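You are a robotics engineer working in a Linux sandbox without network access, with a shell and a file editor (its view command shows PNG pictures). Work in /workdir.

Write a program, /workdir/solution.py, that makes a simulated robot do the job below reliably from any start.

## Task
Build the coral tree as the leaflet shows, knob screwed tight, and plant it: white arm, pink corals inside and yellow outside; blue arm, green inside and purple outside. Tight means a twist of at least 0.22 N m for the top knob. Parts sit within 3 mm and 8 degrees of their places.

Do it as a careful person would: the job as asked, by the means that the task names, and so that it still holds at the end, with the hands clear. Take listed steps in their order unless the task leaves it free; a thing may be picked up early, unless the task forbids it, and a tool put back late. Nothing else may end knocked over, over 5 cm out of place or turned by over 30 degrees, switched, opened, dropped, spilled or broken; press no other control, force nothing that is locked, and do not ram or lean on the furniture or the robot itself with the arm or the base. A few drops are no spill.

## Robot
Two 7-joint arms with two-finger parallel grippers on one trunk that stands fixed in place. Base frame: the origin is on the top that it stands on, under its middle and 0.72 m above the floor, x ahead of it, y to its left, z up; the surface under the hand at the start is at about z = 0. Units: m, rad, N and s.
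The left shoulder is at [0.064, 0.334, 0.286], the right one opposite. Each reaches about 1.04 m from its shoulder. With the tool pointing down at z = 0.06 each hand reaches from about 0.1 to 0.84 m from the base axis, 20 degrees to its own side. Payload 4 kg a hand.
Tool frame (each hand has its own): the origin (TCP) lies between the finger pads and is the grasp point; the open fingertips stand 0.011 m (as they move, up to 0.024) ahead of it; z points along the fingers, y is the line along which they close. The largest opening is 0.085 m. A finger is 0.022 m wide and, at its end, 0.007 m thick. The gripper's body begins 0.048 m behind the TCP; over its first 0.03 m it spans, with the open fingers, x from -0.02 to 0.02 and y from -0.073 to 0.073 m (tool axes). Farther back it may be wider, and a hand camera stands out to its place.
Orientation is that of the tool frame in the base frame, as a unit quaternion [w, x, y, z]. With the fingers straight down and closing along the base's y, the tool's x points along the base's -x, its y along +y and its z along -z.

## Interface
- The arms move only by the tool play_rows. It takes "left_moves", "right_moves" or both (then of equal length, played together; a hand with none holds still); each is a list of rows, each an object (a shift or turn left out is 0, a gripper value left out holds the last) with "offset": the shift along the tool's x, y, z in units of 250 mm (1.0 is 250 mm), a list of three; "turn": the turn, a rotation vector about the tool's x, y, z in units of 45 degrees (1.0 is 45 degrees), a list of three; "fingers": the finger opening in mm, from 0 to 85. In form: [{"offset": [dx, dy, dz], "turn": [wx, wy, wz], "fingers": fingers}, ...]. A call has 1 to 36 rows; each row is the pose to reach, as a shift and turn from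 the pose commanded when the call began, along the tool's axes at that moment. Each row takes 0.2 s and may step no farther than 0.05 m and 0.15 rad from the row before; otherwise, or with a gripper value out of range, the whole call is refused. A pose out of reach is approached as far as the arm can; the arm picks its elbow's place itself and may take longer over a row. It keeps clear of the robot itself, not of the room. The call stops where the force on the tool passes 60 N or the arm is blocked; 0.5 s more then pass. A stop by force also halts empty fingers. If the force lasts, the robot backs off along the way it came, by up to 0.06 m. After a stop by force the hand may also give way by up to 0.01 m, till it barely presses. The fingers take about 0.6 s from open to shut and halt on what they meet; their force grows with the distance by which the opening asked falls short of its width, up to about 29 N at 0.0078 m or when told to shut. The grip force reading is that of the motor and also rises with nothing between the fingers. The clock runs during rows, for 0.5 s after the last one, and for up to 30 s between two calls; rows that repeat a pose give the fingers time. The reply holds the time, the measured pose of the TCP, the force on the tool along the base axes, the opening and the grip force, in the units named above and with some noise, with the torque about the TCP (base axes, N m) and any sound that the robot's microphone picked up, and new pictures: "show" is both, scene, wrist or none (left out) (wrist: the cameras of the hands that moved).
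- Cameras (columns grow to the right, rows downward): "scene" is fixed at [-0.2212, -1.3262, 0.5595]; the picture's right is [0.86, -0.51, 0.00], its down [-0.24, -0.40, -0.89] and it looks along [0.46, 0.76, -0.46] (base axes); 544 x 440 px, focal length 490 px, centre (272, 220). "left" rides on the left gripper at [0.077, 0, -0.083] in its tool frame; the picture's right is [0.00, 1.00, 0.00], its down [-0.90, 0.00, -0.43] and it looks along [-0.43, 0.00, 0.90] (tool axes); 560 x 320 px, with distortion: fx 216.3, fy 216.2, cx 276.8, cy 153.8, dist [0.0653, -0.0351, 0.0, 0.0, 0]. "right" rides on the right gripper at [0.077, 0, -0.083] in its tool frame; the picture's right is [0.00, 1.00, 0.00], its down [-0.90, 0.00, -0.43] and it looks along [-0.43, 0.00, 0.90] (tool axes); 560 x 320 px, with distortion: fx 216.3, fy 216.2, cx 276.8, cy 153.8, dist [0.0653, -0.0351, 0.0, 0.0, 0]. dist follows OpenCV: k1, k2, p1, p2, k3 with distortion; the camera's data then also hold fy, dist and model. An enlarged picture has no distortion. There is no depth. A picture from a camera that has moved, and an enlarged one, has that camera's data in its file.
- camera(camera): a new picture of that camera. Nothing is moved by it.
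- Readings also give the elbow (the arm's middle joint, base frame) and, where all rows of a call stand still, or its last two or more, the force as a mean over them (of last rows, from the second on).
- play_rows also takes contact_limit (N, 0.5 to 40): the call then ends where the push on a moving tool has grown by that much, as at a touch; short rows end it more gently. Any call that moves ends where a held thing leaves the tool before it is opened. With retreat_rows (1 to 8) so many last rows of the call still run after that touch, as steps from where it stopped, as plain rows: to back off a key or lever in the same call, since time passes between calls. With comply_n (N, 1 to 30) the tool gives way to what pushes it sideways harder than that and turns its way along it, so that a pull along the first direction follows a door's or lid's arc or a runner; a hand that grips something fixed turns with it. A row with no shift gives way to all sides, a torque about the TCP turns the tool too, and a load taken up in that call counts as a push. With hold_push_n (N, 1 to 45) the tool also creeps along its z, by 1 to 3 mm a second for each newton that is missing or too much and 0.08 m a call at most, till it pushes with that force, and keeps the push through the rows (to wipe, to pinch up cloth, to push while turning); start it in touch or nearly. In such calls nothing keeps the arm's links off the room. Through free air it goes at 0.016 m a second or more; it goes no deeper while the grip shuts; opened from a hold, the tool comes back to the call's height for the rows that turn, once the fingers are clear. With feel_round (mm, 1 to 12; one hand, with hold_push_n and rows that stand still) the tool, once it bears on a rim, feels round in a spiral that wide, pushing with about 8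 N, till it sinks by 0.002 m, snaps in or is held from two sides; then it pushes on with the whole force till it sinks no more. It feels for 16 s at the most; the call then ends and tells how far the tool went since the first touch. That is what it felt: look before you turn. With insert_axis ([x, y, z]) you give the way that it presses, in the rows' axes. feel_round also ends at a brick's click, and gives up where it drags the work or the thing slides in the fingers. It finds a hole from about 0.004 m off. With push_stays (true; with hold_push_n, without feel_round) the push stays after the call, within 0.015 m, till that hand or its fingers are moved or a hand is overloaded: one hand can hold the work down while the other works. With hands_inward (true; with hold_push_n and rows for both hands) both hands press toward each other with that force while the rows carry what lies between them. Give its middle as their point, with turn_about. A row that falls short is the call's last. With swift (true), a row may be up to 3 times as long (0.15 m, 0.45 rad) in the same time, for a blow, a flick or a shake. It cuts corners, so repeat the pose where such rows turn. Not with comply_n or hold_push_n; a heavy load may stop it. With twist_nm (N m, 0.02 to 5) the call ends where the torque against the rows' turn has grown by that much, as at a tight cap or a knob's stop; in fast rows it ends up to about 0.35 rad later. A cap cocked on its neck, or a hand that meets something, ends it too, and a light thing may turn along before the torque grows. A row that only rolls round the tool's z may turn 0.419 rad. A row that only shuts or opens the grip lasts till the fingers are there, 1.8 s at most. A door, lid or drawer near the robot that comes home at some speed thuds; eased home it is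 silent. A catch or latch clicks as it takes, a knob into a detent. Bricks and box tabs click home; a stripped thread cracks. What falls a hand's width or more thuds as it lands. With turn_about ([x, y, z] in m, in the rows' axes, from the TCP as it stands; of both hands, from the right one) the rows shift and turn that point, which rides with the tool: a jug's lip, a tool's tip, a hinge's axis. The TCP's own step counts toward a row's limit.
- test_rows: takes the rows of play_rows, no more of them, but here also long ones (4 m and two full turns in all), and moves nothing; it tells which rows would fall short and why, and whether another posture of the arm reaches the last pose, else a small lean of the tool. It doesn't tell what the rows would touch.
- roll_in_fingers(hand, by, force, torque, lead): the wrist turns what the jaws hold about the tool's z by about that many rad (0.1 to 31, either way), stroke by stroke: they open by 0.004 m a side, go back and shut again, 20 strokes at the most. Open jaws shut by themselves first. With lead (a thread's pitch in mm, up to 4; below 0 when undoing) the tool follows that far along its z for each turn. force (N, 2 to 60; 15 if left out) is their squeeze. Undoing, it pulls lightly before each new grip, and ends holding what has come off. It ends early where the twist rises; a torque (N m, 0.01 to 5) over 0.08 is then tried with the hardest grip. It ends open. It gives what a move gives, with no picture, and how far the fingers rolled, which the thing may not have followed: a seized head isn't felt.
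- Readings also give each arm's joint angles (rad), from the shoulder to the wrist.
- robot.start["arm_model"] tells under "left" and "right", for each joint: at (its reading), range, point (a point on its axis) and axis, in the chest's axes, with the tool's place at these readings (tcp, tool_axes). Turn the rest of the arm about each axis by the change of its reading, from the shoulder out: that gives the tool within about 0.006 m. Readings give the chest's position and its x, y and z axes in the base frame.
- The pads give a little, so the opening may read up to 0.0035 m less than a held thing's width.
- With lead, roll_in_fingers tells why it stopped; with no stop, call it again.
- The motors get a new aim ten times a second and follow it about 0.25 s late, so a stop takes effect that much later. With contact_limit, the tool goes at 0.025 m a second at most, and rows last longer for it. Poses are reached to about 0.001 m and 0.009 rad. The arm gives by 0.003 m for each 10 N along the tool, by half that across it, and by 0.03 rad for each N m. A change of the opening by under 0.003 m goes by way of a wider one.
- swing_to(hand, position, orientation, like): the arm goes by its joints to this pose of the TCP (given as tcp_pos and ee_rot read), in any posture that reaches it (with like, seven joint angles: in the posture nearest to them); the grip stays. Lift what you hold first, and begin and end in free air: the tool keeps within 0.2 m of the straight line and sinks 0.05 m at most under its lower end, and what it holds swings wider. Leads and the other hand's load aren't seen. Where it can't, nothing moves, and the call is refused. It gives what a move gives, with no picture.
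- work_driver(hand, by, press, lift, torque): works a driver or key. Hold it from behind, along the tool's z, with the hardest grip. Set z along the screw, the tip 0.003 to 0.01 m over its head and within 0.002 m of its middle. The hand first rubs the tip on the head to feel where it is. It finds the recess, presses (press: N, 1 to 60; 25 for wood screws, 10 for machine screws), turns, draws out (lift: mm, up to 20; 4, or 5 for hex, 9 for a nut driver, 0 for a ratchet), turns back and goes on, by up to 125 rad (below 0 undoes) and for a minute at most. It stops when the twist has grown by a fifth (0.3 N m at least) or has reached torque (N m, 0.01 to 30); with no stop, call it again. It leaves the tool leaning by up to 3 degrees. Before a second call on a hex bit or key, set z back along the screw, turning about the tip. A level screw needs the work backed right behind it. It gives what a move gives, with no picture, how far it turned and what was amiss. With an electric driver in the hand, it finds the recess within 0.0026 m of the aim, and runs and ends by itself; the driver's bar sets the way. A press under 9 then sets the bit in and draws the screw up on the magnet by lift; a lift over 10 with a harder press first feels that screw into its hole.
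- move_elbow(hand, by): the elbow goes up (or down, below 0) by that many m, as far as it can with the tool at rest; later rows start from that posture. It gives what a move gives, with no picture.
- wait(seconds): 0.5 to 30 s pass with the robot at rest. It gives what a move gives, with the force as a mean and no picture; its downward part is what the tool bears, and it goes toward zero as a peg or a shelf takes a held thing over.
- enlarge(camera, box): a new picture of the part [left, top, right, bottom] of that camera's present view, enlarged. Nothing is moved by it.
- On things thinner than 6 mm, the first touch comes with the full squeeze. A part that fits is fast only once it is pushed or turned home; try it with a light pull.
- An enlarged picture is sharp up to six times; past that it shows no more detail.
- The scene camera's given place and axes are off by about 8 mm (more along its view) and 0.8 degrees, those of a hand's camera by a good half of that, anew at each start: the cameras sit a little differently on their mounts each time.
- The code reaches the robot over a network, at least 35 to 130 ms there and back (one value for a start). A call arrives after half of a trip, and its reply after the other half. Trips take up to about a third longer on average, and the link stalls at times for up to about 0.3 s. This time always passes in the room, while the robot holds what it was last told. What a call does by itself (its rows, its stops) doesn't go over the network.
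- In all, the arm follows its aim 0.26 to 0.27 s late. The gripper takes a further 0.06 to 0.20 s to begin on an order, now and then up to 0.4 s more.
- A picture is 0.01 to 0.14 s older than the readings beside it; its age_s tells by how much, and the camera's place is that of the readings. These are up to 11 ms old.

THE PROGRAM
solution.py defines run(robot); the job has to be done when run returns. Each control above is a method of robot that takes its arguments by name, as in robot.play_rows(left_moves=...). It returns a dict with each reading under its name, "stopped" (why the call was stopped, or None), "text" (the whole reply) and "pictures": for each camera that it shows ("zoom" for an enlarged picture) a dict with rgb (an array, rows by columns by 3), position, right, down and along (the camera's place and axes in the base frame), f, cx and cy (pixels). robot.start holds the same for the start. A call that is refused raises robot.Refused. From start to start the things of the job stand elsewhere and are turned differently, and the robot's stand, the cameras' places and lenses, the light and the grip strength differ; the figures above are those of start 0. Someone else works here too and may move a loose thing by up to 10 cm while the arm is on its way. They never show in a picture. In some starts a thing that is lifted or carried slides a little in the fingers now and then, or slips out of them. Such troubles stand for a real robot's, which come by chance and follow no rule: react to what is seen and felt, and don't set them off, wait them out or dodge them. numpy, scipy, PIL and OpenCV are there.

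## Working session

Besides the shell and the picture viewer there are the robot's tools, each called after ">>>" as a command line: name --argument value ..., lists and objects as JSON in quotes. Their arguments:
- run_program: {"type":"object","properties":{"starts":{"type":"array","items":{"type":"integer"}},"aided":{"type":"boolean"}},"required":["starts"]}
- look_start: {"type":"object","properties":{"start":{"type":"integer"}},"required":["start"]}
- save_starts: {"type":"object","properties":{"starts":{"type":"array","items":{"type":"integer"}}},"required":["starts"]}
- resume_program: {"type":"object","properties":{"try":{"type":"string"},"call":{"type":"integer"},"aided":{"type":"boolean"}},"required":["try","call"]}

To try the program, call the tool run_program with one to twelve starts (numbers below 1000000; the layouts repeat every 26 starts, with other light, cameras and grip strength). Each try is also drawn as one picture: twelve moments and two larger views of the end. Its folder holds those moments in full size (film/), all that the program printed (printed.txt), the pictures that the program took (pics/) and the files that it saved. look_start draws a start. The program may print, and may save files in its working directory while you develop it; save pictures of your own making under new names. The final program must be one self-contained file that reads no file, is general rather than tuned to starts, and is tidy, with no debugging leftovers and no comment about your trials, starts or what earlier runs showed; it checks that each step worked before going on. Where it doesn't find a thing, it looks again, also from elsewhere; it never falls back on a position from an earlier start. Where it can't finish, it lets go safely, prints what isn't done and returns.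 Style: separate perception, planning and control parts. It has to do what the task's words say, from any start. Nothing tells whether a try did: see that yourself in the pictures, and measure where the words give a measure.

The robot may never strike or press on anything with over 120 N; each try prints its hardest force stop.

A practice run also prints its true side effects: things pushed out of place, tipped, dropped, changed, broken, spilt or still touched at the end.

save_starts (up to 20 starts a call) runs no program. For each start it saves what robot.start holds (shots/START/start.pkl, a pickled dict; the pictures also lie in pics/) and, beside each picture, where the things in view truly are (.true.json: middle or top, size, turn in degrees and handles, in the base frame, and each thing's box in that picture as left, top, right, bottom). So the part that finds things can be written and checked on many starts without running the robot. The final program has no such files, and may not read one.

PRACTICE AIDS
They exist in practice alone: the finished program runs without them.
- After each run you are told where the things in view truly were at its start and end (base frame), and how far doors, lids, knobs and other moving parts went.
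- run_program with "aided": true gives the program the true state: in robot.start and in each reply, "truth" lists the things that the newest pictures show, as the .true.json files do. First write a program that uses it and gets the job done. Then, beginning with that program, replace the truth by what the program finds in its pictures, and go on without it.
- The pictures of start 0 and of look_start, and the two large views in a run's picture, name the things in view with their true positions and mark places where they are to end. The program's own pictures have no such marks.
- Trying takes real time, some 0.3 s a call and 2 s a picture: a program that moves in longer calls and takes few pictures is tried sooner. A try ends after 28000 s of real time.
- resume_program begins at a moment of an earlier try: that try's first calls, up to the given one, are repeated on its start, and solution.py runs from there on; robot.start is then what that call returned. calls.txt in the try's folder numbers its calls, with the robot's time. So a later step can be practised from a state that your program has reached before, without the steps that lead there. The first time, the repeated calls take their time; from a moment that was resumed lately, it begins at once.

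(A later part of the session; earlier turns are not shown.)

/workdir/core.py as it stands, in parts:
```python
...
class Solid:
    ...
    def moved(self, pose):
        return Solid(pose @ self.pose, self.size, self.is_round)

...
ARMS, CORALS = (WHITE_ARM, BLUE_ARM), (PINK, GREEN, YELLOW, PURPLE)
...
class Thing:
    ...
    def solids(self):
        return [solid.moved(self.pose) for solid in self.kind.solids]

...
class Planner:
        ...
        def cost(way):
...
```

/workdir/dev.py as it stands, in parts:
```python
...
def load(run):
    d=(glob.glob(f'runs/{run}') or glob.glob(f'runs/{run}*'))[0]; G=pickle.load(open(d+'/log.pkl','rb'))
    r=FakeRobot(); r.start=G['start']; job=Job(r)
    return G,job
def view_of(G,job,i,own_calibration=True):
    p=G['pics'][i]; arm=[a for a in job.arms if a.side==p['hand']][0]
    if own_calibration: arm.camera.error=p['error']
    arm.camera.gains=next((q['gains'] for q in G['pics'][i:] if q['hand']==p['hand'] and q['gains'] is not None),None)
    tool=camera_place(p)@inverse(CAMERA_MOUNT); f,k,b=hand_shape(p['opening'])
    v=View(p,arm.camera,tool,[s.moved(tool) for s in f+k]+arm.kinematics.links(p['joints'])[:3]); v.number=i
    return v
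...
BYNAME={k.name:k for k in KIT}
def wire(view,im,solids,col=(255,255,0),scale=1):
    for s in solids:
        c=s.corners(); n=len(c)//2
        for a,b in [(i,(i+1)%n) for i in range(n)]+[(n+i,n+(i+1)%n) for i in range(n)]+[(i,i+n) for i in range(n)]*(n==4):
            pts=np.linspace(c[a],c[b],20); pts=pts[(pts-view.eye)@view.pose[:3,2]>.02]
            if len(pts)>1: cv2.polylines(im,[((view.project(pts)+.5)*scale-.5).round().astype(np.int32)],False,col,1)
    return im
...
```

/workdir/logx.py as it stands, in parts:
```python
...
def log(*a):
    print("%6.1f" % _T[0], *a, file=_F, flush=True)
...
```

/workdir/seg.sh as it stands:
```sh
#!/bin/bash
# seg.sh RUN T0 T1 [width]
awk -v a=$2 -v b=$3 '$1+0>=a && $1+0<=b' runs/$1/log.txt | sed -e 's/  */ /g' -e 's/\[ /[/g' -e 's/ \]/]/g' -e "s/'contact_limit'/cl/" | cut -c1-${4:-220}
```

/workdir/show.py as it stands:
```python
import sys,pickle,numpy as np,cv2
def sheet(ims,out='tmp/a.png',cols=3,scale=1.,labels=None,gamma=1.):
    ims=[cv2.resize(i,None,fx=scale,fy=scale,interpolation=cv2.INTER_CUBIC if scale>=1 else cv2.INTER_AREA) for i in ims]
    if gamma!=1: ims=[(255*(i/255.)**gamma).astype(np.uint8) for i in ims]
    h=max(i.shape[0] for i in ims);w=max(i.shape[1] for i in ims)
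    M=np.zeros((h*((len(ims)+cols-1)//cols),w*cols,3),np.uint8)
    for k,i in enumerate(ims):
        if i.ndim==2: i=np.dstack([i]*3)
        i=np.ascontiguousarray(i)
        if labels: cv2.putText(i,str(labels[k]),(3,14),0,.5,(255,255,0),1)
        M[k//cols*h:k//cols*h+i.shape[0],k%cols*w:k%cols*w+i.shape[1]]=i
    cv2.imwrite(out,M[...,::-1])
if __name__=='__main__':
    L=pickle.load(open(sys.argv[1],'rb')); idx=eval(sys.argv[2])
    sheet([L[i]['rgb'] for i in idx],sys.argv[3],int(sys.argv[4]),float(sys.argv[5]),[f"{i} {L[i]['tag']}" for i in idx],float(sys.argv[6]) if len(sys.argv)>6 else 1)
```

```bash
cd /workdir; cat > evl.sh <<'EOF'
#!/bin/bash
sed -n '/FETCH/,$p' runs/$1/log.txt | grep -E "FETCH|FORCED|!! (fetch|deliver)|candidates|LOST|seen .* (sight1|is_at|locate_held)" | grep -v -E "0.0s|seen (stand|tray)" | awk '/FETCH/{k=$3" "$4} !/seen/||index($0,"seen "k)' | sed -e 's/  */ /g' -e 's/\[ /[/g' -e 's/ \]/]/g' -e 's/ cost.*from/ from/' -e 's/ to \[/ > [/' -e "s/'), (.*//" -e 's/ tool \[.*//' -e 's/candidates/c/' -e "s/[(']//g" | cut -c1-${2:-130}
EOF
chmod +x evl.sh; ./evl.sh 033_start1
```

```text
 151.7 FETCH ballast weight right tilt -12 off 0 gap 11 from [412.8 -389.6 0.] yaw 175.2 lean 0.0 > [289. -592.3 12.] yaw 179.9 le
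 171.8 seen ballast weight sight1 q 0.90 sight 1.00 col 0.99 d [0.25 0.14 0.]
 177.9 seen ballast weight is_at_hand q 0.74 sight 1.00 col 0.91 d [-0. 0.44 0.]
 185.3 !! FORCED ballast weight on top knob [301.5 -310. 64.4] yaw 179.5 lean 0.0
 189.1 LOST ballast weight
 196.9 c ballast weight 1.5s [0.46, [215.3 -332.5 16.] yaw 164.3
 228.2 c ballast weight 3.7s [0.28, [215.3 -334.3 16.] yaw 160.3
 255.6 c ballast weight 3.9s [0.32, [224.1 -333.9 16.] yaw 167.4
 267.9 c ballast weight 1.3s [0.44, [220.1 -331.5 16.] yaw 164.8)]
 279.8 c ballast weight 1.2s [0.27, [249.9 -233.5 24.] yaw -175.6
 287.3 c ballast weight 3.0s [0.43, [357.2 -325.7 0.] yaw 82.7
 314.5 c ballast weight 3.2s [0.3, [218.2 -331.1 16.] yaw 158.6)]
 322.1 c ballast weight 1.3s [0.49, [223.7 -326.6 16.] yaw 164.0
 336.0 c ballast weight 1.0s [0.45, [228.8 -323.6 16.] yaw 163.2
 351.1 c ballast weight 1.3s [0.24, [249.6 -248.9 24.] yaw 140.8
 359.2 c ballast weight 1.5s [0.45, [355. -355.8 0.] yaw 86.5
 373.7 c ballast weight 4.2s []
 382.2 c ballast weight 1.4s [0.53, [210.1 -322.2 16.] yaw -15.8
 391.9 c ballast weight 1.3s [0.45, [351.3 -323.6 0.] yaw -0.1
 417.4 c ballast weight 3.5s [0.36, [224.6 -332. 16.] yaw 164.3
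 428.5 c ballast weight 1.4s [0.49, [211. -350.3 16.] yaw 164.2)]
 441.6 c ballast weight 1.4s []
 454.1 c ballast weight 1.3s []
 454.1 c leaning ballast weight [17] 3.6s [0.8, [357.6 -328.4 24.8] yaw -45.4 lean 92.9
 454.1 c leaning ballast weight [22] 3.5s [0.81, [358.6 -333.2 29.5] yaw 115.3 lean 89.4
 454.1 c leaning ballast weight [23] 3.3s [0.41, [200.5 225. 30.5] yaw 168.6 lean 58.7
 454.1 c leaning ballast weight [24] 3.8s [0.73, [298.3 -91.5 32.1] yaw 177.8 lean 47.1
 454.1 c leaning ballast weight [27] 3.8s [0.71, [356.3 -338.6 36.2] yaw -112.9 lean 71.3
 454.1 c leaning ballast weight [28] 3.6s [0.41, [408.5 -41.8 29.8] yaw 69.9 lean 87.4
 454.1 c leaning ballast weight [29] 4.3s [0.8, [280.2 -81.9 22.5] yaw 177.6 lean 40.1
 454.1 c leaning ballast weight [30] 4.5s [0.82, [347.4 -347.3 29.2] yaw -137.5 lean 57.0
 454.1 c leaning ballast weight [33] 4.0s [0.46, [290. 421.9 22.3] yaw -179.3 lean 43.8
 454.1 c leaning ballast weight [34] 4.1s [0.65, [356.6 -357. 21.4] yaw 92.3 lean 37.0
 454.1 c leaning ballast weight [37] 4.7s [0.79, [105.8 -996.6 24.5] yaw 0.9 lean 61.4
 454.1 c leaning ballast weight [38] 4.3s [0.53, [605.3 -1303.4 30.] yaw -169.8 lean 91.5
 454.1 c leaning ballast weight [39] 3.9s [0.83, [288.3 -1005.8 24.4] yaw -178.4 lean 99.6
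 524.8 c leaning ballast weight [40, 41, 42, 43] 29.4s [0.2, [213.2 -1056.4 34.7] yaw -96.8 lean 61.0
 598.8 c leaning ballast weight [44, 45, 46, 47] 23.1s [0.78, [359.6 -333.1 30.3] yaw 126.2 lean 89.9
 598.8 FETCH ballast weight right tilt -22 off -4 gap 11 from [214.1 -333.8 0.] yaw 163.8 lean 0.0 > [420. -625.8 0.] yaw -75.0 le
 633.4 seen ballast weight sight1 q 0.91 sight 1.00 col 1.00 d [0.14 -0.34 0.]
 639.6 seen ballast weight is_at_hand q 0.85 sight 1.00 col 0.95 d [-0.06 0.35 0.]
 663.6 FETCH ballast weight right tilt -12 off -0 gap 11 from [420. -625.8 0.] yaw -75.0 lean 0.0 > [289. -592.3 12.] yaw -0.1 lea
 677.0 seen ballast weight sight1 q 0.90 sight 1.00 col 0.99 d [-0.21 -0.32 0.]
 683.2 seen ballast weight is_at_hand q 0.77 sight 1.00 col 0.99 d [0.14 -0.13 0.]
 703.4 FETCH ballast weight right tilt 48 off 7 gap 11 from [353.8 -338.7 30.3] yaw -53.8 lean 89.9 > [420. -385.8 0.] yaw -105.0 
 714.5 seen ballast weight sight1 q 0.54 sight 1.00 col 0.93 d [1.31 1.05 0.]
 720.6 seen ballast weight is_at_hand q 0.42 sight 0.89 col 1.00 d [1.98 1.13 0.]
 746.7 FETCH ballast weight left tilt 30 off -0 gap 11 from [420. -385.8 0.] yaw -105.0 lean 0.0 > [289.2 -448.2 12.] yaw 180.0 le
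 771.8 seen ballast weight sight1 q 0.72 sight 1.00 col 1.00 d [1.19 1.56 0.]
 778.0 seen ballast weight is_at_hand q 0.62 sight 1.00 col 1.00 d [-0.15 -0.29 0.]
 801.7 FETCH long collar right tilt -48 off -12 gap 11 from [242.9 -737.2 0.] yaw 5.3 lean 0.0 > [289.3 -520. 12.] yaw 179.9 lean 
 819.9 seen long collar sight1 q 0.97 sight 1.00 col 0.84 d [-0.36 0.55 0.]
 826.1 seen long collar is_at_hand q 0.61 sight 1.00 col 0.26 d [3.77 0.06 0.]
 860.1 FETCH white arm right tilt -22 off -50 gap 11 from [366.6 -911.7 0.] yaw 13.6 lean 0.0 > [289.3 -520. 62.] yaw 89.9 lean 0.
 868.8 seen white arm sight1 q 0.99 sight 0.76 col 1.00 d [0.14 0.29 0.]
 875.0 seen white arm is_at_hand q 0.94 sight 0.78 col 0.99 d [0.52 0.15 0.]
 883.5 !! FORCED white arm on blue arm [289.1 -817.9 32.6] yaw 72.2 lean 0.0
 887.3 LOST white arm
 900.2 c white arm 1.1s [0.77, [284.4 -819.2 0.] yaw 70.4
 922.8 c white arm 2.3s [0.63, [284.8 -819.8 0.] yaw 70.1
 972.8 c leaning white arm [68, 69, 70, 71] 8.2s [0.96, [285. -818.6 18.] yaw 70.4 lean 4.4
 972.8 FETCH white arm right tilt -22 off -50 gap 11 from [284.8 -819.8 0.] yaw 70.1 lean 0.0 > [289.3 -520. 62.] yaw 89.9 lean 0.
 987.6 seen white arm sight1 q 0.41 sight 0.77 col 1.00 d [0.18 4.06 0.]
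 987.6 !! fetch Mishapthe white arm is not where it was)
1012.5 FETCH white arm right tilt -22 off -70 gap 11 from [284.8 -819.8 0.] yaw 70.1 lean 0.0 > [289.3 -520. 62.] yaw 89.9 lean 0.
1019.3 seen white arm sight1 q 0.40 sight 0.93 col 1.00 d [1.63 1.02 0.]
1019.3 !! fetch Mishapthe white arm is not where it was)
1041.5 FETCH white arm right tilt -0 off -30 gap 11 from [284.8 -819.8 0.] yaw 70.1 lean 0.0 > [300. -891.7 0.] yaw 0.0 lean 0.0
1050.9 seen white arm sight1 q 0.63 sight 0.68 col 0.99 d [0.16 -2.27 0.]
1057.2 seen white arm is_at_hand q 0.48 sight 0.24 col 1.00 d [-0.19 -4.51 0.]
1066.7 seen white arm locate_held q 0.93 sight 0.24 col 0.97 d [4.23 -0.03 9.36]
1076.3 FETCH white arm right tilt -22 off -50 gap 11 from [300. -891.7 0.] yaw 0.0 lean 0.0 > [289.3 -520. 62.] yaw 89.9 lean 0.0
1087.3 seen white arm sight1 q 0.98 sight 0.75 col 1.00 d [-1.04 0.26 0.]
1093.5 seen white arm is_at_hand q 0.94 sight 0.80 col 1.00 d [0.34 -0.08 0.]
1102.3 seen white arm locate_held q 0.83 sight 0.44 col 0.85 d [0. 0.65 -0.2]
1120.3 FETCH long collar right tilt 48 off -0 gap 11 from [108.1 -686.8 0.] yaw 78.1 lean 0.0 > [289.3 -520. 74.] yaw 89.9 lean 0.
1129.9 seen long collar sight1 q 0.95 sight 1.00 col 0.97 d [1.03 -0.02 0.]
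1136.0 seen long collar is_at_hand q 0.76 sight 1.00 col 0.74 d [-0.44 0.33 0.]
1160.5 FETCH blue arm right tilt 12 off 33 gap 11 from [230.4 -798.8 0.] yaw 2.5 lean 0.0 > [289.4 -520.2 124.] yaw 0.0 lean 0.0
1165.8 seen blue arm sight1 q 0.99 sight 0.82 col 0.99 d [0.49 0.04 0.]
1172.0 seen blue arm is_at_hand q 0.95 sight 0.49 col 1.00 d [-0.07 0.12 0.]
1187.8 !! FORCED blue arm on short collar [237.8 -686.7 40.7] yaw 155.6 lean 0.0
1191.6 LOST blue arm
1196.7 c blue arm 1.1s [0.96, [218.7 -723.8 0.] yaw 156.8
1220.5 c blue arm 2.0s [0.97, [218.9 -723.8 0.] yaw 156.8
1220.5 FETCH blue arm right tilt -12 off 33 gap 11 from [218.9 -723.8 0.] yaw 156.8 lean 0.0 > [289.4 -520.2 124.] yaw 0.0 lean 0.
1227.6 seen blue arm sight1 q 0.99 sight 0.94 col 1.00 d [-0.28 0.1 0.]
1233.8 seen blue arm is_at_hand q 0.97 sight 0.66 col 1.00 d [0.24 0.16 0.]
1248.7 seen blue arm locate_held q 0.93 sight 0.46 col 1.00 d [0.03 -0. -0.05]
1263.1 FETCH short collar right tilt -30 off 0 gap 11 from [246.2 -668.3 0.] yaw 76.7 lean 0.0 > [289.4 -520.4 136.] yaw -180.0 le
1273.3 seen short collar sight1 q 0.92 sight 1.00 col 0.99 d [3.16 3.41 0.]
1279.5 seen short collar is_at_hand q 0.82 sight 1.00 col 0.91 d [0.21 -0.07 0.]
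1305.3 FETCH number tag right tilt -0 off -0 gap 11 from [408.1 -709.5 0.] yaw 26.6 lean 0.0 > [289.4 -520.4 161.] yaw 0.0 lean 0.
1310.2 seen number tag sight1 q 0.99 sight 1.00 col 1.00 d [0.66 0.01 0.]
1316.4 seen number tag is_at_hand q 0.08 sight 1.00 col 0.00 d [-0.15 0.56 0.]
1318.8 !! fetch Mishapthe number tag is not between the fingers)
1338.8 LOST number tag
1343.7 c number tag 1.0s [0.97, [441.7 -660.3 0.] yaw 28.6)]
1365.8 c number tag 2.0s [0.97, [442.1 -660.3 0.] yaw 29.0)]
1365.8 FETCH number tag right tilt -0 off -0 gap 11 from [442.1 -660.3 0.] yaw 29.0 lean 0.0 > [289.4 -520.4 161.] yaw 0.0 lean 0.
1373.4 seen number tag sight1 q 0.97 sight 1.00 col 1.00 d [-0.28 0.22 0.]
1379.6 seen number tag is_at_hand q 0.93 sight 1.00 col 1.00 d [0.33 -0.01 0.]
1401.5 !! FORCED number tag on stand [361.1 -426. 41.2] yaw -49.4 lean 0.0
1405.4 LOST number tag
1411.8 c number tag 0.9s [0.91, [361.9 -427.8 0.] yaw 40.3)]
1434.7 c number tag 2.0s [0.58, [361.6 -428.9 0.] yaw 40.5)]
1479.7 c leaning number tag [110, 111, 112, 113] 15.1s [0.9, [361.6 -427.9 13.2] yaw 127.5 lean 23.3
1479.7 FETCH number tag right tilt 12 off 1 gap 11 from [360. -427.9 9.5] yaw -52.5 lean 23.3 > [289.4 -520.4 161.] yaw -90.0 lean
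1505.7 seen number tag sight1 q 0.98 sight 1.00 col 1.00 d [0.06 0.01 0.]
1511.9 seen number tag is_at_hand q 0.92 sight 1.00 col 1.00 d [0.04 0.19 0.]
```

```bash
cd /workdir && ./evl.sh 033_start3 | head -24;  echo; ./evl.sh 033_start17 | head -30; echo; ./evl.sh 033_start10 | grep -v is_at | head -75
```

```text
 147.2 FETCH ballast weight left tilt -12 off -0 gap 11 from [414.9 61.1 0.] yaw -27.3 lean 0.0 > [289.7 -192.1 12.] yaw 0.0 lean 
 158.0 seen ballast weight sight1 q 0.92 sight 1.00 col 1.00 d [1.28 -1.33 0.]
 164.3 seen ballast weight is_at_hand q 0.81 sight 1.00 col 0.96 d [0.08 0.36 0.]
 175.2 !! FORCED ballast weight on stand [217.3 -174.6 34.4] yaw -33.2 lean 0.0
 179.0 LOST ballast weight
 185.8 c ballast weight 1.5s [0.82, [199.9 -177.6 0.] yaw 142.1
 210.8 c ballast weight 4.7s [0.53, [201.4 -176.6 0.] yaw 141.9)]
 263.3 c leaning ballast weight [20, 21, 22, 23] 26.0s [0.59, [202.2 -177.3 15.9] yaw 142.9 lean 14.1
 263.3 FETCH ballast weight left tilt -12 off 0 gap 11 from [204.1 -177.4 8.2] yaw -37.1 lean 14.1 > [289.7 -192.1 12.] yaw -180.0
 302.0 seen ballast weight sight1 q 0.87 sight 1.00 col 0.99 d [-0.27 0.66 0.]
 308.3 seen ballast weight is_at_hand q 0.73 sight 1.00 col 1.00 d [-0.2 0.92 0.]
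 335.5 FETCH ballast weight right tilt -22 off -0 gap 11 from [108.1 60.7 0.] yaw 153.0 lean 0.0 > [289.8 -48.3 12.] yaw -179.9 le
 354.6 seen ballast weight sight1 q 0.91 sight 1.00 col 0.98 d [-0.03 0.29 0.]
 360.9 seen ballast weight is_at_hand q 0.91 sight 1.00 col 1.00 d [-0.66 -0.53 0.]
 379.2 FETCH long collar right tilt -48 off 12 gap 11 from [146.2 -329. 0.] yaw 21.6 lean 0.0 > [289.9 -120.1 12.] yaw 0.2 lean 0.
 387.3 seen long collar sight1 q 0.96 sight 1.00 col 0.86 d [-0.21 0.56 0.]
 393.6 seen long collar is_at_hand q 0.50 sight 0.88 col 0.36 d [3.82 -2.23 0.]
 424.4 FETCH white arm right tilt -22 off 50 gap 11 from [311.6 -528.5 0.] yaw 10.6 lean 0.0 > [289.9 -120.1 62.] yaw 90.2 lean 0.
 430.4 seen white arm sight1 q 0.98 sight 0.77 col 0.99 d [-0.4 -0.06 0.]
 436.9 seen white arm is_at_hand q 0.96 sight 0.63 col 0.97 d [0.06 0.14 0.]
 444.5 !! FORCED white arm on blue arm [325. -395.7 31.5] yaw -9.4 lean 0.0
 448.9 LOST white arm
 456.2 c white arm 1.8s [0.79, [326.6 -391.9 0.] yaw 173.0)]
 484.2 c white arm 1.9s [0.6, [324.8 -391.9 0.] yaw 172.9

 155.7 FETCH ballast weight right tilt -22 off -0 gap 11 from [387.4 -291.6 0.] yaw 148.2 lean 0.0 > [289.6 -591.6 12.] yaw -0.0 l
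 174.9 seen ballast weight sight1 q 0.86 sight 1.00 col 0.99 d [0.71 0.53 0.]
 181.2 seen ballast weight is_at_hand q 0.72 sight 1.00 col 0.89 d [0.13 -0.07 0.]
 194.0 !! FORCED ballast weight on blue arm [94.8 -780.2 40.1] yaw -1.5 lean 0.0
 198.4 LOST ballast weight
 206.2 c ballast weight 1.5s [0.81, [81.3 -782.9 0.] yaw 168.6
 224.9 c ballast weight 4.7s [0.6, [82.7 -781.9 0.] yaw -11.6)]
 273.4 c leaning ballast weight [20, 21, 22, 23] 27.4s [0.73, [83.5 -782.9 14.8] yaw -12.4 lean 13.9
 273.4 FETCH ballast weight right tilt -22 off -4 gap 11 from [85.4 -783.2 7.1] yaw -12.4 lean 13.9 > [240. -709.9 0.] yaw 30.0 le
 309.1 seen ballast weight sight1 q 0.90 sight 1.00 col 1.00 d [-0.24 0.25 0.]
 315.5 seen ballast weight is_at_hand q 0.82 sight 1.00 col 0.99 d [0.52 -0.46 0.]
 335.0 FETCH ballast weight right tilt -12 off -0 gap 11 from [240. -709.9 0.] yaw 30.0 lean 0.0 > [289.6 -591.6 12.] yaw -0.0 lea
 341.2 seen ballast weight sight1 q 0.91 sight 1.00 col 0.98 d [-0.22 -0.37 0.]
 347.5 seen ballast weight is_at_hand q 0.82 sight 1.00 col 0.95 d [0.17 1.12 0.]
 366.0 FETCH ballast weight left tilt 30 off -0 gap 11 from [205.1 -300.8 0.] yaw 160.2 lean 0.0 > [289.7 -447.8 12.] yaw 180.0 le
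 385.3 seen ballast weight sight1 q 0.83 sight 1.00 col 0.99 d [-0.48 -0.92 0.]
 391.7 seen ballast weight is_at_hand q 0.73 sight 1.00 col 1.00 d [0.4 -0.24 0.]
 412.5 FETCH long collar right tilt -48 off 12 gap 11 from [124.3 -717.6 0.] yaw 14.9 lean 0.0 > [289.5 -519.6 12.] yaw -0.0 lean 
 430.8 seen long collar sight1 q 0.86 sight 1.00 col 0.81 d [0.44 -0.3 0.]
 437.2 seen long collar is_at_hand q 0.82 sight 1.00 col 0.17 d [-1.24 0.46 0.]
 466.4 FETCH white arm right tilt -22 off -35 gap 11 from [371.4 -923.1 0.] yaw 3.2 lean 0.0 > [289.5 -519.6 62.] yaw 90.0 lean 0.
 475.6 seen white arm sight1 q 0.98 sight 0.74 col 1.00 d [0.81 0.36 0.]
 482.0 seen white arm is_at_hand q 0.96 sight 0.72 col 0.97 d [-0.09 -0.43 0.]
 498.7 !! FORCED white arm on stand [220.6 -431.3 32.7] yaw -142.0 lean 0.0
 502.8 LOST white arm
 516.9 c white arm 2.0s [0.77, [219.9 -431.1 0.] yaw 38.1)]
 539.8 c white arm 2.2s [0.55, [217.9 -429.4 0.] yaw 39.1)]
 589.7 c leaning white arm [41, 42, 43, 44] 6.2s [0.94, [220.5 -430.7 18.1] yaw 38.1 lean 5.1
 589.7 FETCH white arm right tilt -38 off 52 gap 11 from [217.9 -429.4 0.] yaw -140.9 lean 0.0 > [289.5 -519.6 62.] yaw -90.0 lean
 613.9 seen white arm sight1 q 0.32 sight 0.72 col 1.00 d [1.02 0.22 0.]

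 153.7 FETCH ballast weight left tilt -12 off 0 gap 11 from [429.8 63.8 0.] yaw -170.3 lean 0.0 > [340.3 -242.4 12.] yaw -179.9 le
 166.4 seen ballast weight sight1 q 0.92 sight 1.00 col 0.98 d [0.33 0.65 0.]
 185.6 !! FORCED ballast weight on stand [410.1 -166.1 40.4] yaw -54.5 lean 0.0
 189.4 LOST ballast weight
 196.5 c ballast weight 1.5s [0.73, [431.7 -169. 0.] yaw 126.9
 216.2 c ballast weight 4.9s [0.39, [432.4 -169.6 0.] yaw 128.3)]
 234.1 c ballast weight 1.5s [0.74, [431.9 -169.1 0.] yaw 127.3
 242.7 c ballast weight 1.4s [0.74, [434.2 -167.7 0.] yaw 126.6
 265.8 c ballast weight 9.1s [0.5, [431.2 -167.5 0.] yaw 126.9)]
 280.6 c ballast weight 1.4s [0.7, [436.7 -174.4 0.] yaw 126.2
 304.4 c ballast weight 2.3s [0.33, [119.8 -48.6 16.] yaw 26.0)]
 317.8 c ballast weight 1.4s [0.83, [431.1 -173.3 0.] yaw 131.2
 324.0 c ballast weight 1.5s [0.8, [431.6 -166.7 0.] yaw 126.0
 335.7 c ballast weight 1.1s [0.46, [118.9 -53.7 16.] yaw 28.0)]
 341.1 c ballast weight 1.2s [0.52, [118.3 -44.1 16.] yaw 28.9
 348.6 c ballast weight 1.0s []
 355.9 c ballast weight 1.4s [0.33, [576. 589.7 0.] yaw 32.0
 371.1 c ballast weight 4.2s [0.14, [567.7 533.9 0.] yaw 89.9)]
 389.6 c ballast weight 1.2s []
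 403.5 c ballast weight 1.4s [0.41, [346.2 -683. 0.] yaw 90.0
 427.4 c ballast weight 1.5s [0.11, [399.1 -680.1 0.] yaw 0.1)]
 427.4 c leaning ballast weight [17] 3.6s [0.74, [430.4 -169.4 22.8] yaw 128.1 lean 10.9
 427.4 c leaning ballast weight [20] 3.7s [0.73, [429. -169.8 25.] yaw 128.1 lean 12.2
 427.4 c leaning ballast weight [21] 3.8s [0.88, [431.5 -169.2 13.8] yaw -51.9 lean 11.1
 427.4 c leaning ballast weight [24] 3.6s [0.84, [430.8 -169.2 14.6] yaw 127.9 lean 11.0
 427.4 c leaning ballast weight [27] 3.6s [0.88, [430.6 -169.8 14.2] yaw -51.5 lean 9.7
 427.4 c leaning ballast weight [28] 4.2s [0.75, [430.2 -170.2 17.6] yaw 127.9 lean 11.6
 427.4 c leaning ballast weight [29] 2.6s [0.84, [282.1 268.6 25.5] yaw 76.1 lean 41.2
 427.4 c leaning ballast weight [30] 3.2s [0.53, [267.4 542.6 25.1] yaw 178.1 lean 63.2
 427.4 c leaning ballast weight [31] 2.5s [0.32, [430.5 -680.4 33.3] yaw -176.7 lean 83.0
 427.4 c leaning ballast weight [32] 4.2s [0.72, [395.8 755.8 30.2] yaw -178.7 lean 38.7
 427.4 c leaning ballast weight [35] 4.2s [0.66, [427.2 -215.7 24.] yaw 86.7 lean 38.8
 427.4 c leaning ballast weight [36] 4.1s [0.88, [316.4 -703.3 36.4] yaw -122.5 lean 85.8
 502.7 c leaning ballast weight [39, 40, 41, 42] 30.8s [0.63, [430.3 -170.4 15.] yaw -52.4 lean 10.8
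 502.7 FETCH ballast weight right tilt -12 off -0 gap 11 from [428.8 -170.4 7.2] yaw -52.4 lean 10.8 > [340.3 -242.4 12.] yaw 0.1 
 539.4 seen ballast weight sight1 q 0.85 sight 1.00 col 0.98 d [0.19 0.23 0.]
 569.9 FETCH ballast weight left tilt -22 off -0 gap 11 from [118.3 -49.5 0.] yaw 28.5 lean 0.0 > [340. -98.6 12.] yaw -179.9 lean
 586.2 seen ballast weight sight1 q 0.94 sight 1.00 col 0.98 d [0.42 0.76 0.]
 601.8 LOST ballast weight
 603.2 !! deliver Mishapthe ballast weight has slipped out of the fingers)
 625.0 c ballast weight 1.4s [0.94, [211.8 -96.7 0.] yaw 104.6
 648.0 c ballast weight 4.9s [0.69, [212.6 -96.4 0.] yaw 104.7)]
 648.0 FETCH ballast weight left tilt -12 off -0 gap 11 from [212.6 -96.4 0.] yaw 104.7 lean 0.0 > [339.5 -97.9 12.] yaw -179.9 le
 658.3 seen ballast weight sight1 q 0.90 sight 1.00 col 0.83 d [-0.3 0.67 0.]
 688.8 FETCH long collar left tilt 62 off 0 gap 11 from [205.7 -259.9 0.] yaw 17.1 lean 0.0 > [339.8 -169.5 12.] yaw 0.1 lean 0.0
 702.7 seen long collar sight1 q 0.85 sight 0.80 col 1.00 d [0.12 1.05 0.]
 740.5 FETCH white arm right tilt -22 off 35 gap 11 from [365.4 -548.6 0.] yaw 11.0 lean 0.0 > [339.8 -169.5 62.] yaw 90.1 lean 0.
 763.8 seen white arm sight1 q 0.94 sight 0.72 col 1.00 d [-0.43 -0.15 0.]
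 783.1 !! FORCED white arm on blue arm [296.3 -485.4 28.3] yaw -143.1 lean 0.0
 787.3 LOST white arm
 795.9 c white arm 0.9s [0.66, [296. -485.7 0.] yaw 36.8)]
 825.0 c white arm 2.1s [0.52, [295. -485.8 0.] yaw 37.1)]
 874.8 c leaning white arm [64, 65, 66, 67] 6.6s [0.89, [295.9 -485.6 17.9] yaw 36.7 lean 6.0
 874.8 FETCH white arm right tilt -12 off 68 gap 11 from [295. -485.8 0.] yaw -142.9 lean 0.0 > [339.8 -169.5 62.] yaw -89.9 lean 
 887.6 seen white arm sight1 q 0.40 sight 0.92 col 1.00 d [-0.03 1.78 0.]
 887.6 !! fetch Mishapthe white arm is not where it was)
 916.5 FETCH white arm right tilt -38 off 72 gap 11 from [295. -485.8 0.] yaw -142.9 lean 0.0 > [339.8 -169.5 62.] yaw -89.9 lean 
 938.8 seen white arm sight1 q 0.30 sight 0.72 col 1.00 d [-2.56 -4.35 0.]
 938.8 !! fetch Mishapthe white arm is not where it was)
 965.7 FETCH white arm right tilt 22 off 60 gap 11 from [295. -485.8 0.] yaw -142.9 lean 0.0 > [440. -535.9 0.] yaw -165.0 lean 0.
 983.3 seen white arm sight1 q 0.56 sight 0.72 col 0.97 d [0.06 1.25 0.]
 997.8 seen white arm locate_held q 0.87 sight 0.31 col 0.98 d [0.93 0.26 12.26]
1008.6 FETCH white arm right tilt -22 off -35 gap 11 from [440. -535.9 0.] yaw -165.0 lean 0.0 > [339.8 -169.5 62.] yaw -89.9 lean
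1021.4 seen white arm sight1 q 0.94 sight 0.72 col 1.00 d [-0.32 -0.1 0.]
1040.2 seen white arm locate_held q 0.73 sight 0.34 col 0.82 d [0. 0.31 0.05]
1058.5 FETCH long collar right tilt -48 off -12 gap 11 from [238.8 -351.8 0.] yaw 80.9 lean 0.0 > [339.8 -169.5 74.] yaw 90.1 lean
1066.5 seen long collar sight1 q 0.94 sight 1.00 col 0.94 d [0.26 -1.04 0.]
1098.6 FETCH blue arm right tilt -12 off 33 gap 11 from [279.2 -463.3 0.] yaw -0.4 lean 0.0 > [339.8 -169.5 124.] yaw 0.1 lean 0.0
1105.0 seen blue arm sight1 q 0.88 sight 0.87 col 0.93 d [0.14 0.35 0.]
1126.2 !! FORCED blue arm on short collar [469.9 -205.6 38.4] yaw -96.4 lean 0.0
1130.4 LOST blue arm
1141.5 c blue arm 1.3s [0.83, [482.2 -208.9 0.] yaw 94.1)]
1161.9 c blue arm 2.2s [0.8, [482.1 -208.6 0.] yaw 94.2)]
1161.9 FETCH blue arm right tilt -12 off -68 gap 4 from [482.1 -208.6 0.] yaw -85.8 lean 0.0 > [339.8 -169.5 124.] yaw -179.9 lean
1188.4 seen blue arm sight1 q 0.88 sight 0.95 col 0.98 d [-0.23 0.39 0.]
```

```bash
cd /workdir && ./evl.sh 033_start3 | sed -n '25,28p';  echo; ./evl.sh 033_start10 | sed -n '/FORCED number/,$p' | head -12; grep -E " pic " runs/033_start10/log.txt | awk '$1>1300 && $1<1480' | cut -c1-50; ./seg.sh 033_start3 444 540 | grep " pic" | cut -c1-40
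```

```text
 532.0 c leaning white arm [38, 39, 40, 41] 10.9s [0.91, [326.5 -393. 15.7] yaw 172.9 lean 13.3
 532.0 LOST white arm
 548.1 c white arm 1.3s [0.78, [326.3 -391.8 0.] yaw 172.9)]
 575.7 c white arm 1.7s [0.61, [325.4 -392. 0.] yaw 172.8

1288.4 !! FORCED number tag on top knob [235.6 -2.3 55.6] yaw -117.5 lean 0.0
1292.6 LOST number tag
1299.4 c number tag 0.5s []
1303.1 c number tag 0.5s []
1315.7 c number tag 0.6s []
1329.7 c number tag 0.3s []
1340.7 c number tag 0.4s []
1349.4 c number tag 0.7s []
1360.4 c number tag 0.5s []
1366.1 c number tag 0.5s []
1374.1 c number tag 0.5s []
1380.5 c number tag 0.4s []
1303.1   pic 97 hunt/sweep/glance/look_at bias [ 0
1315.7   pic 98 hunt/sweep/glance/look_at bias [-0
1329.7   pic 99 hunt/sweep/glance/look_at bias [ 0
1340.7   pic 100 hunt/sweep/glance/look_at bias [ 
1349.4   pic 101 hunt/sweep/glance/look_at bias [ 
1360.4   pic 102 hunt/sweep/glance/look_at bias [ 
1366.1   pic 103 hunt/sweep/glance/look_at bias [ 
1374.1   pic 104 hunt/sweep/glance/look_at bias [-
1380.5   pic 105 hunt/sweep/glance/look_at bias [-
1389.9   pic 106 hunt/sweep/glance/look_at bias [ 
1395.8   pic 107 hunt/sweep/glance/look_at bias [ 
1408.4   pic 108 hunt/sweep/glance/look_at bias [-
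1413.3   pic 109 hunt/sweep/glance/look_at bias [-
1424.2   pic 110 hunt/sweep/glance/look_at bias [ 
1436.8   pic 111 hunt/sweep/glance/look_at bias [ 
1473.2   pic 112 study/inspect/glance/look_at bias
 456.2 pic 35 hunt/sweep/glance/look_at 
 465.9 pic 36 hunt/inspect/glance/look_a
 484.2 pic 37 hunt/inspect/glance/look_a
 491.9 pic 38 study/inspect/glance/look_
 510.3 pic 39 study/inspect/glance/look_
 518.0 pic 40 study/inspect/glance/look_
 532.0 pic 41 study/inspect/glance/look_
```

```bash
cd /workdir && ./evl.sh 033_start10 | sed -n '/FORCED number/,$p' | sed -n '31,38p'; cat > ov2.py <<'EOF'
from dev import *
ims=[];lab=[]
for a in sys.argv[1:]:
    run,idx=a.split(':'); G,job=load(run)
    for i in eval('['+idx+']'):
        v=view_of(G,job,i); im=v.raw.copy(); p=G['pics'][i]
        for n,pose,st in p['things']:
            if st in('loose',) and BYNAME[n] not in CORALS and p['tag'].endswith('fetch'): wire(v,im,[s.moved(pose) for s in BYNAME[n].solids[:1]])
        ims.append(im); lab.append(run[4:]+':%d'%i)
sheet(ims,'tmp/a.png',3,.9,lab)
EOF
python ov2.py 033_start10:112,114,116 033_start3:38,40 033_start1:44
```

```text
1436.8 c leaning number tag [108] 2.4s [0.49, [224.5 -7.7 27.] yaw 106.4 lean 86.5
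1436.8 c leaning number tag [109] 1.3s []
1436.8 c leaning number tag [110] 1.4s []
1436.8 c leaning number tag [111] 1.4s []
1516.2 c leaning number tag [112, 113, 114, 115] 10.5s [0.29, [236. 12.8 23.1] yaw -35.5 lean 96.4
1576.9 c leaning number tag [116, 117, 118, 119] 10.3s [0.7, [237.8 5.3 22.9] yaw 13.4 lean 61.1
1576.9 FETCH number tag right tilt -48 off -8 gap 11 from [237.1 8.7 21.] yaw -72.1 lean 61.1 > [340.6 -169.9 161.] yaw -90.0 lean
1612.7 seen number tag sight1 q 0.00 sight 0.97 col 0.00 d [-0.5 0.23 0.]
```

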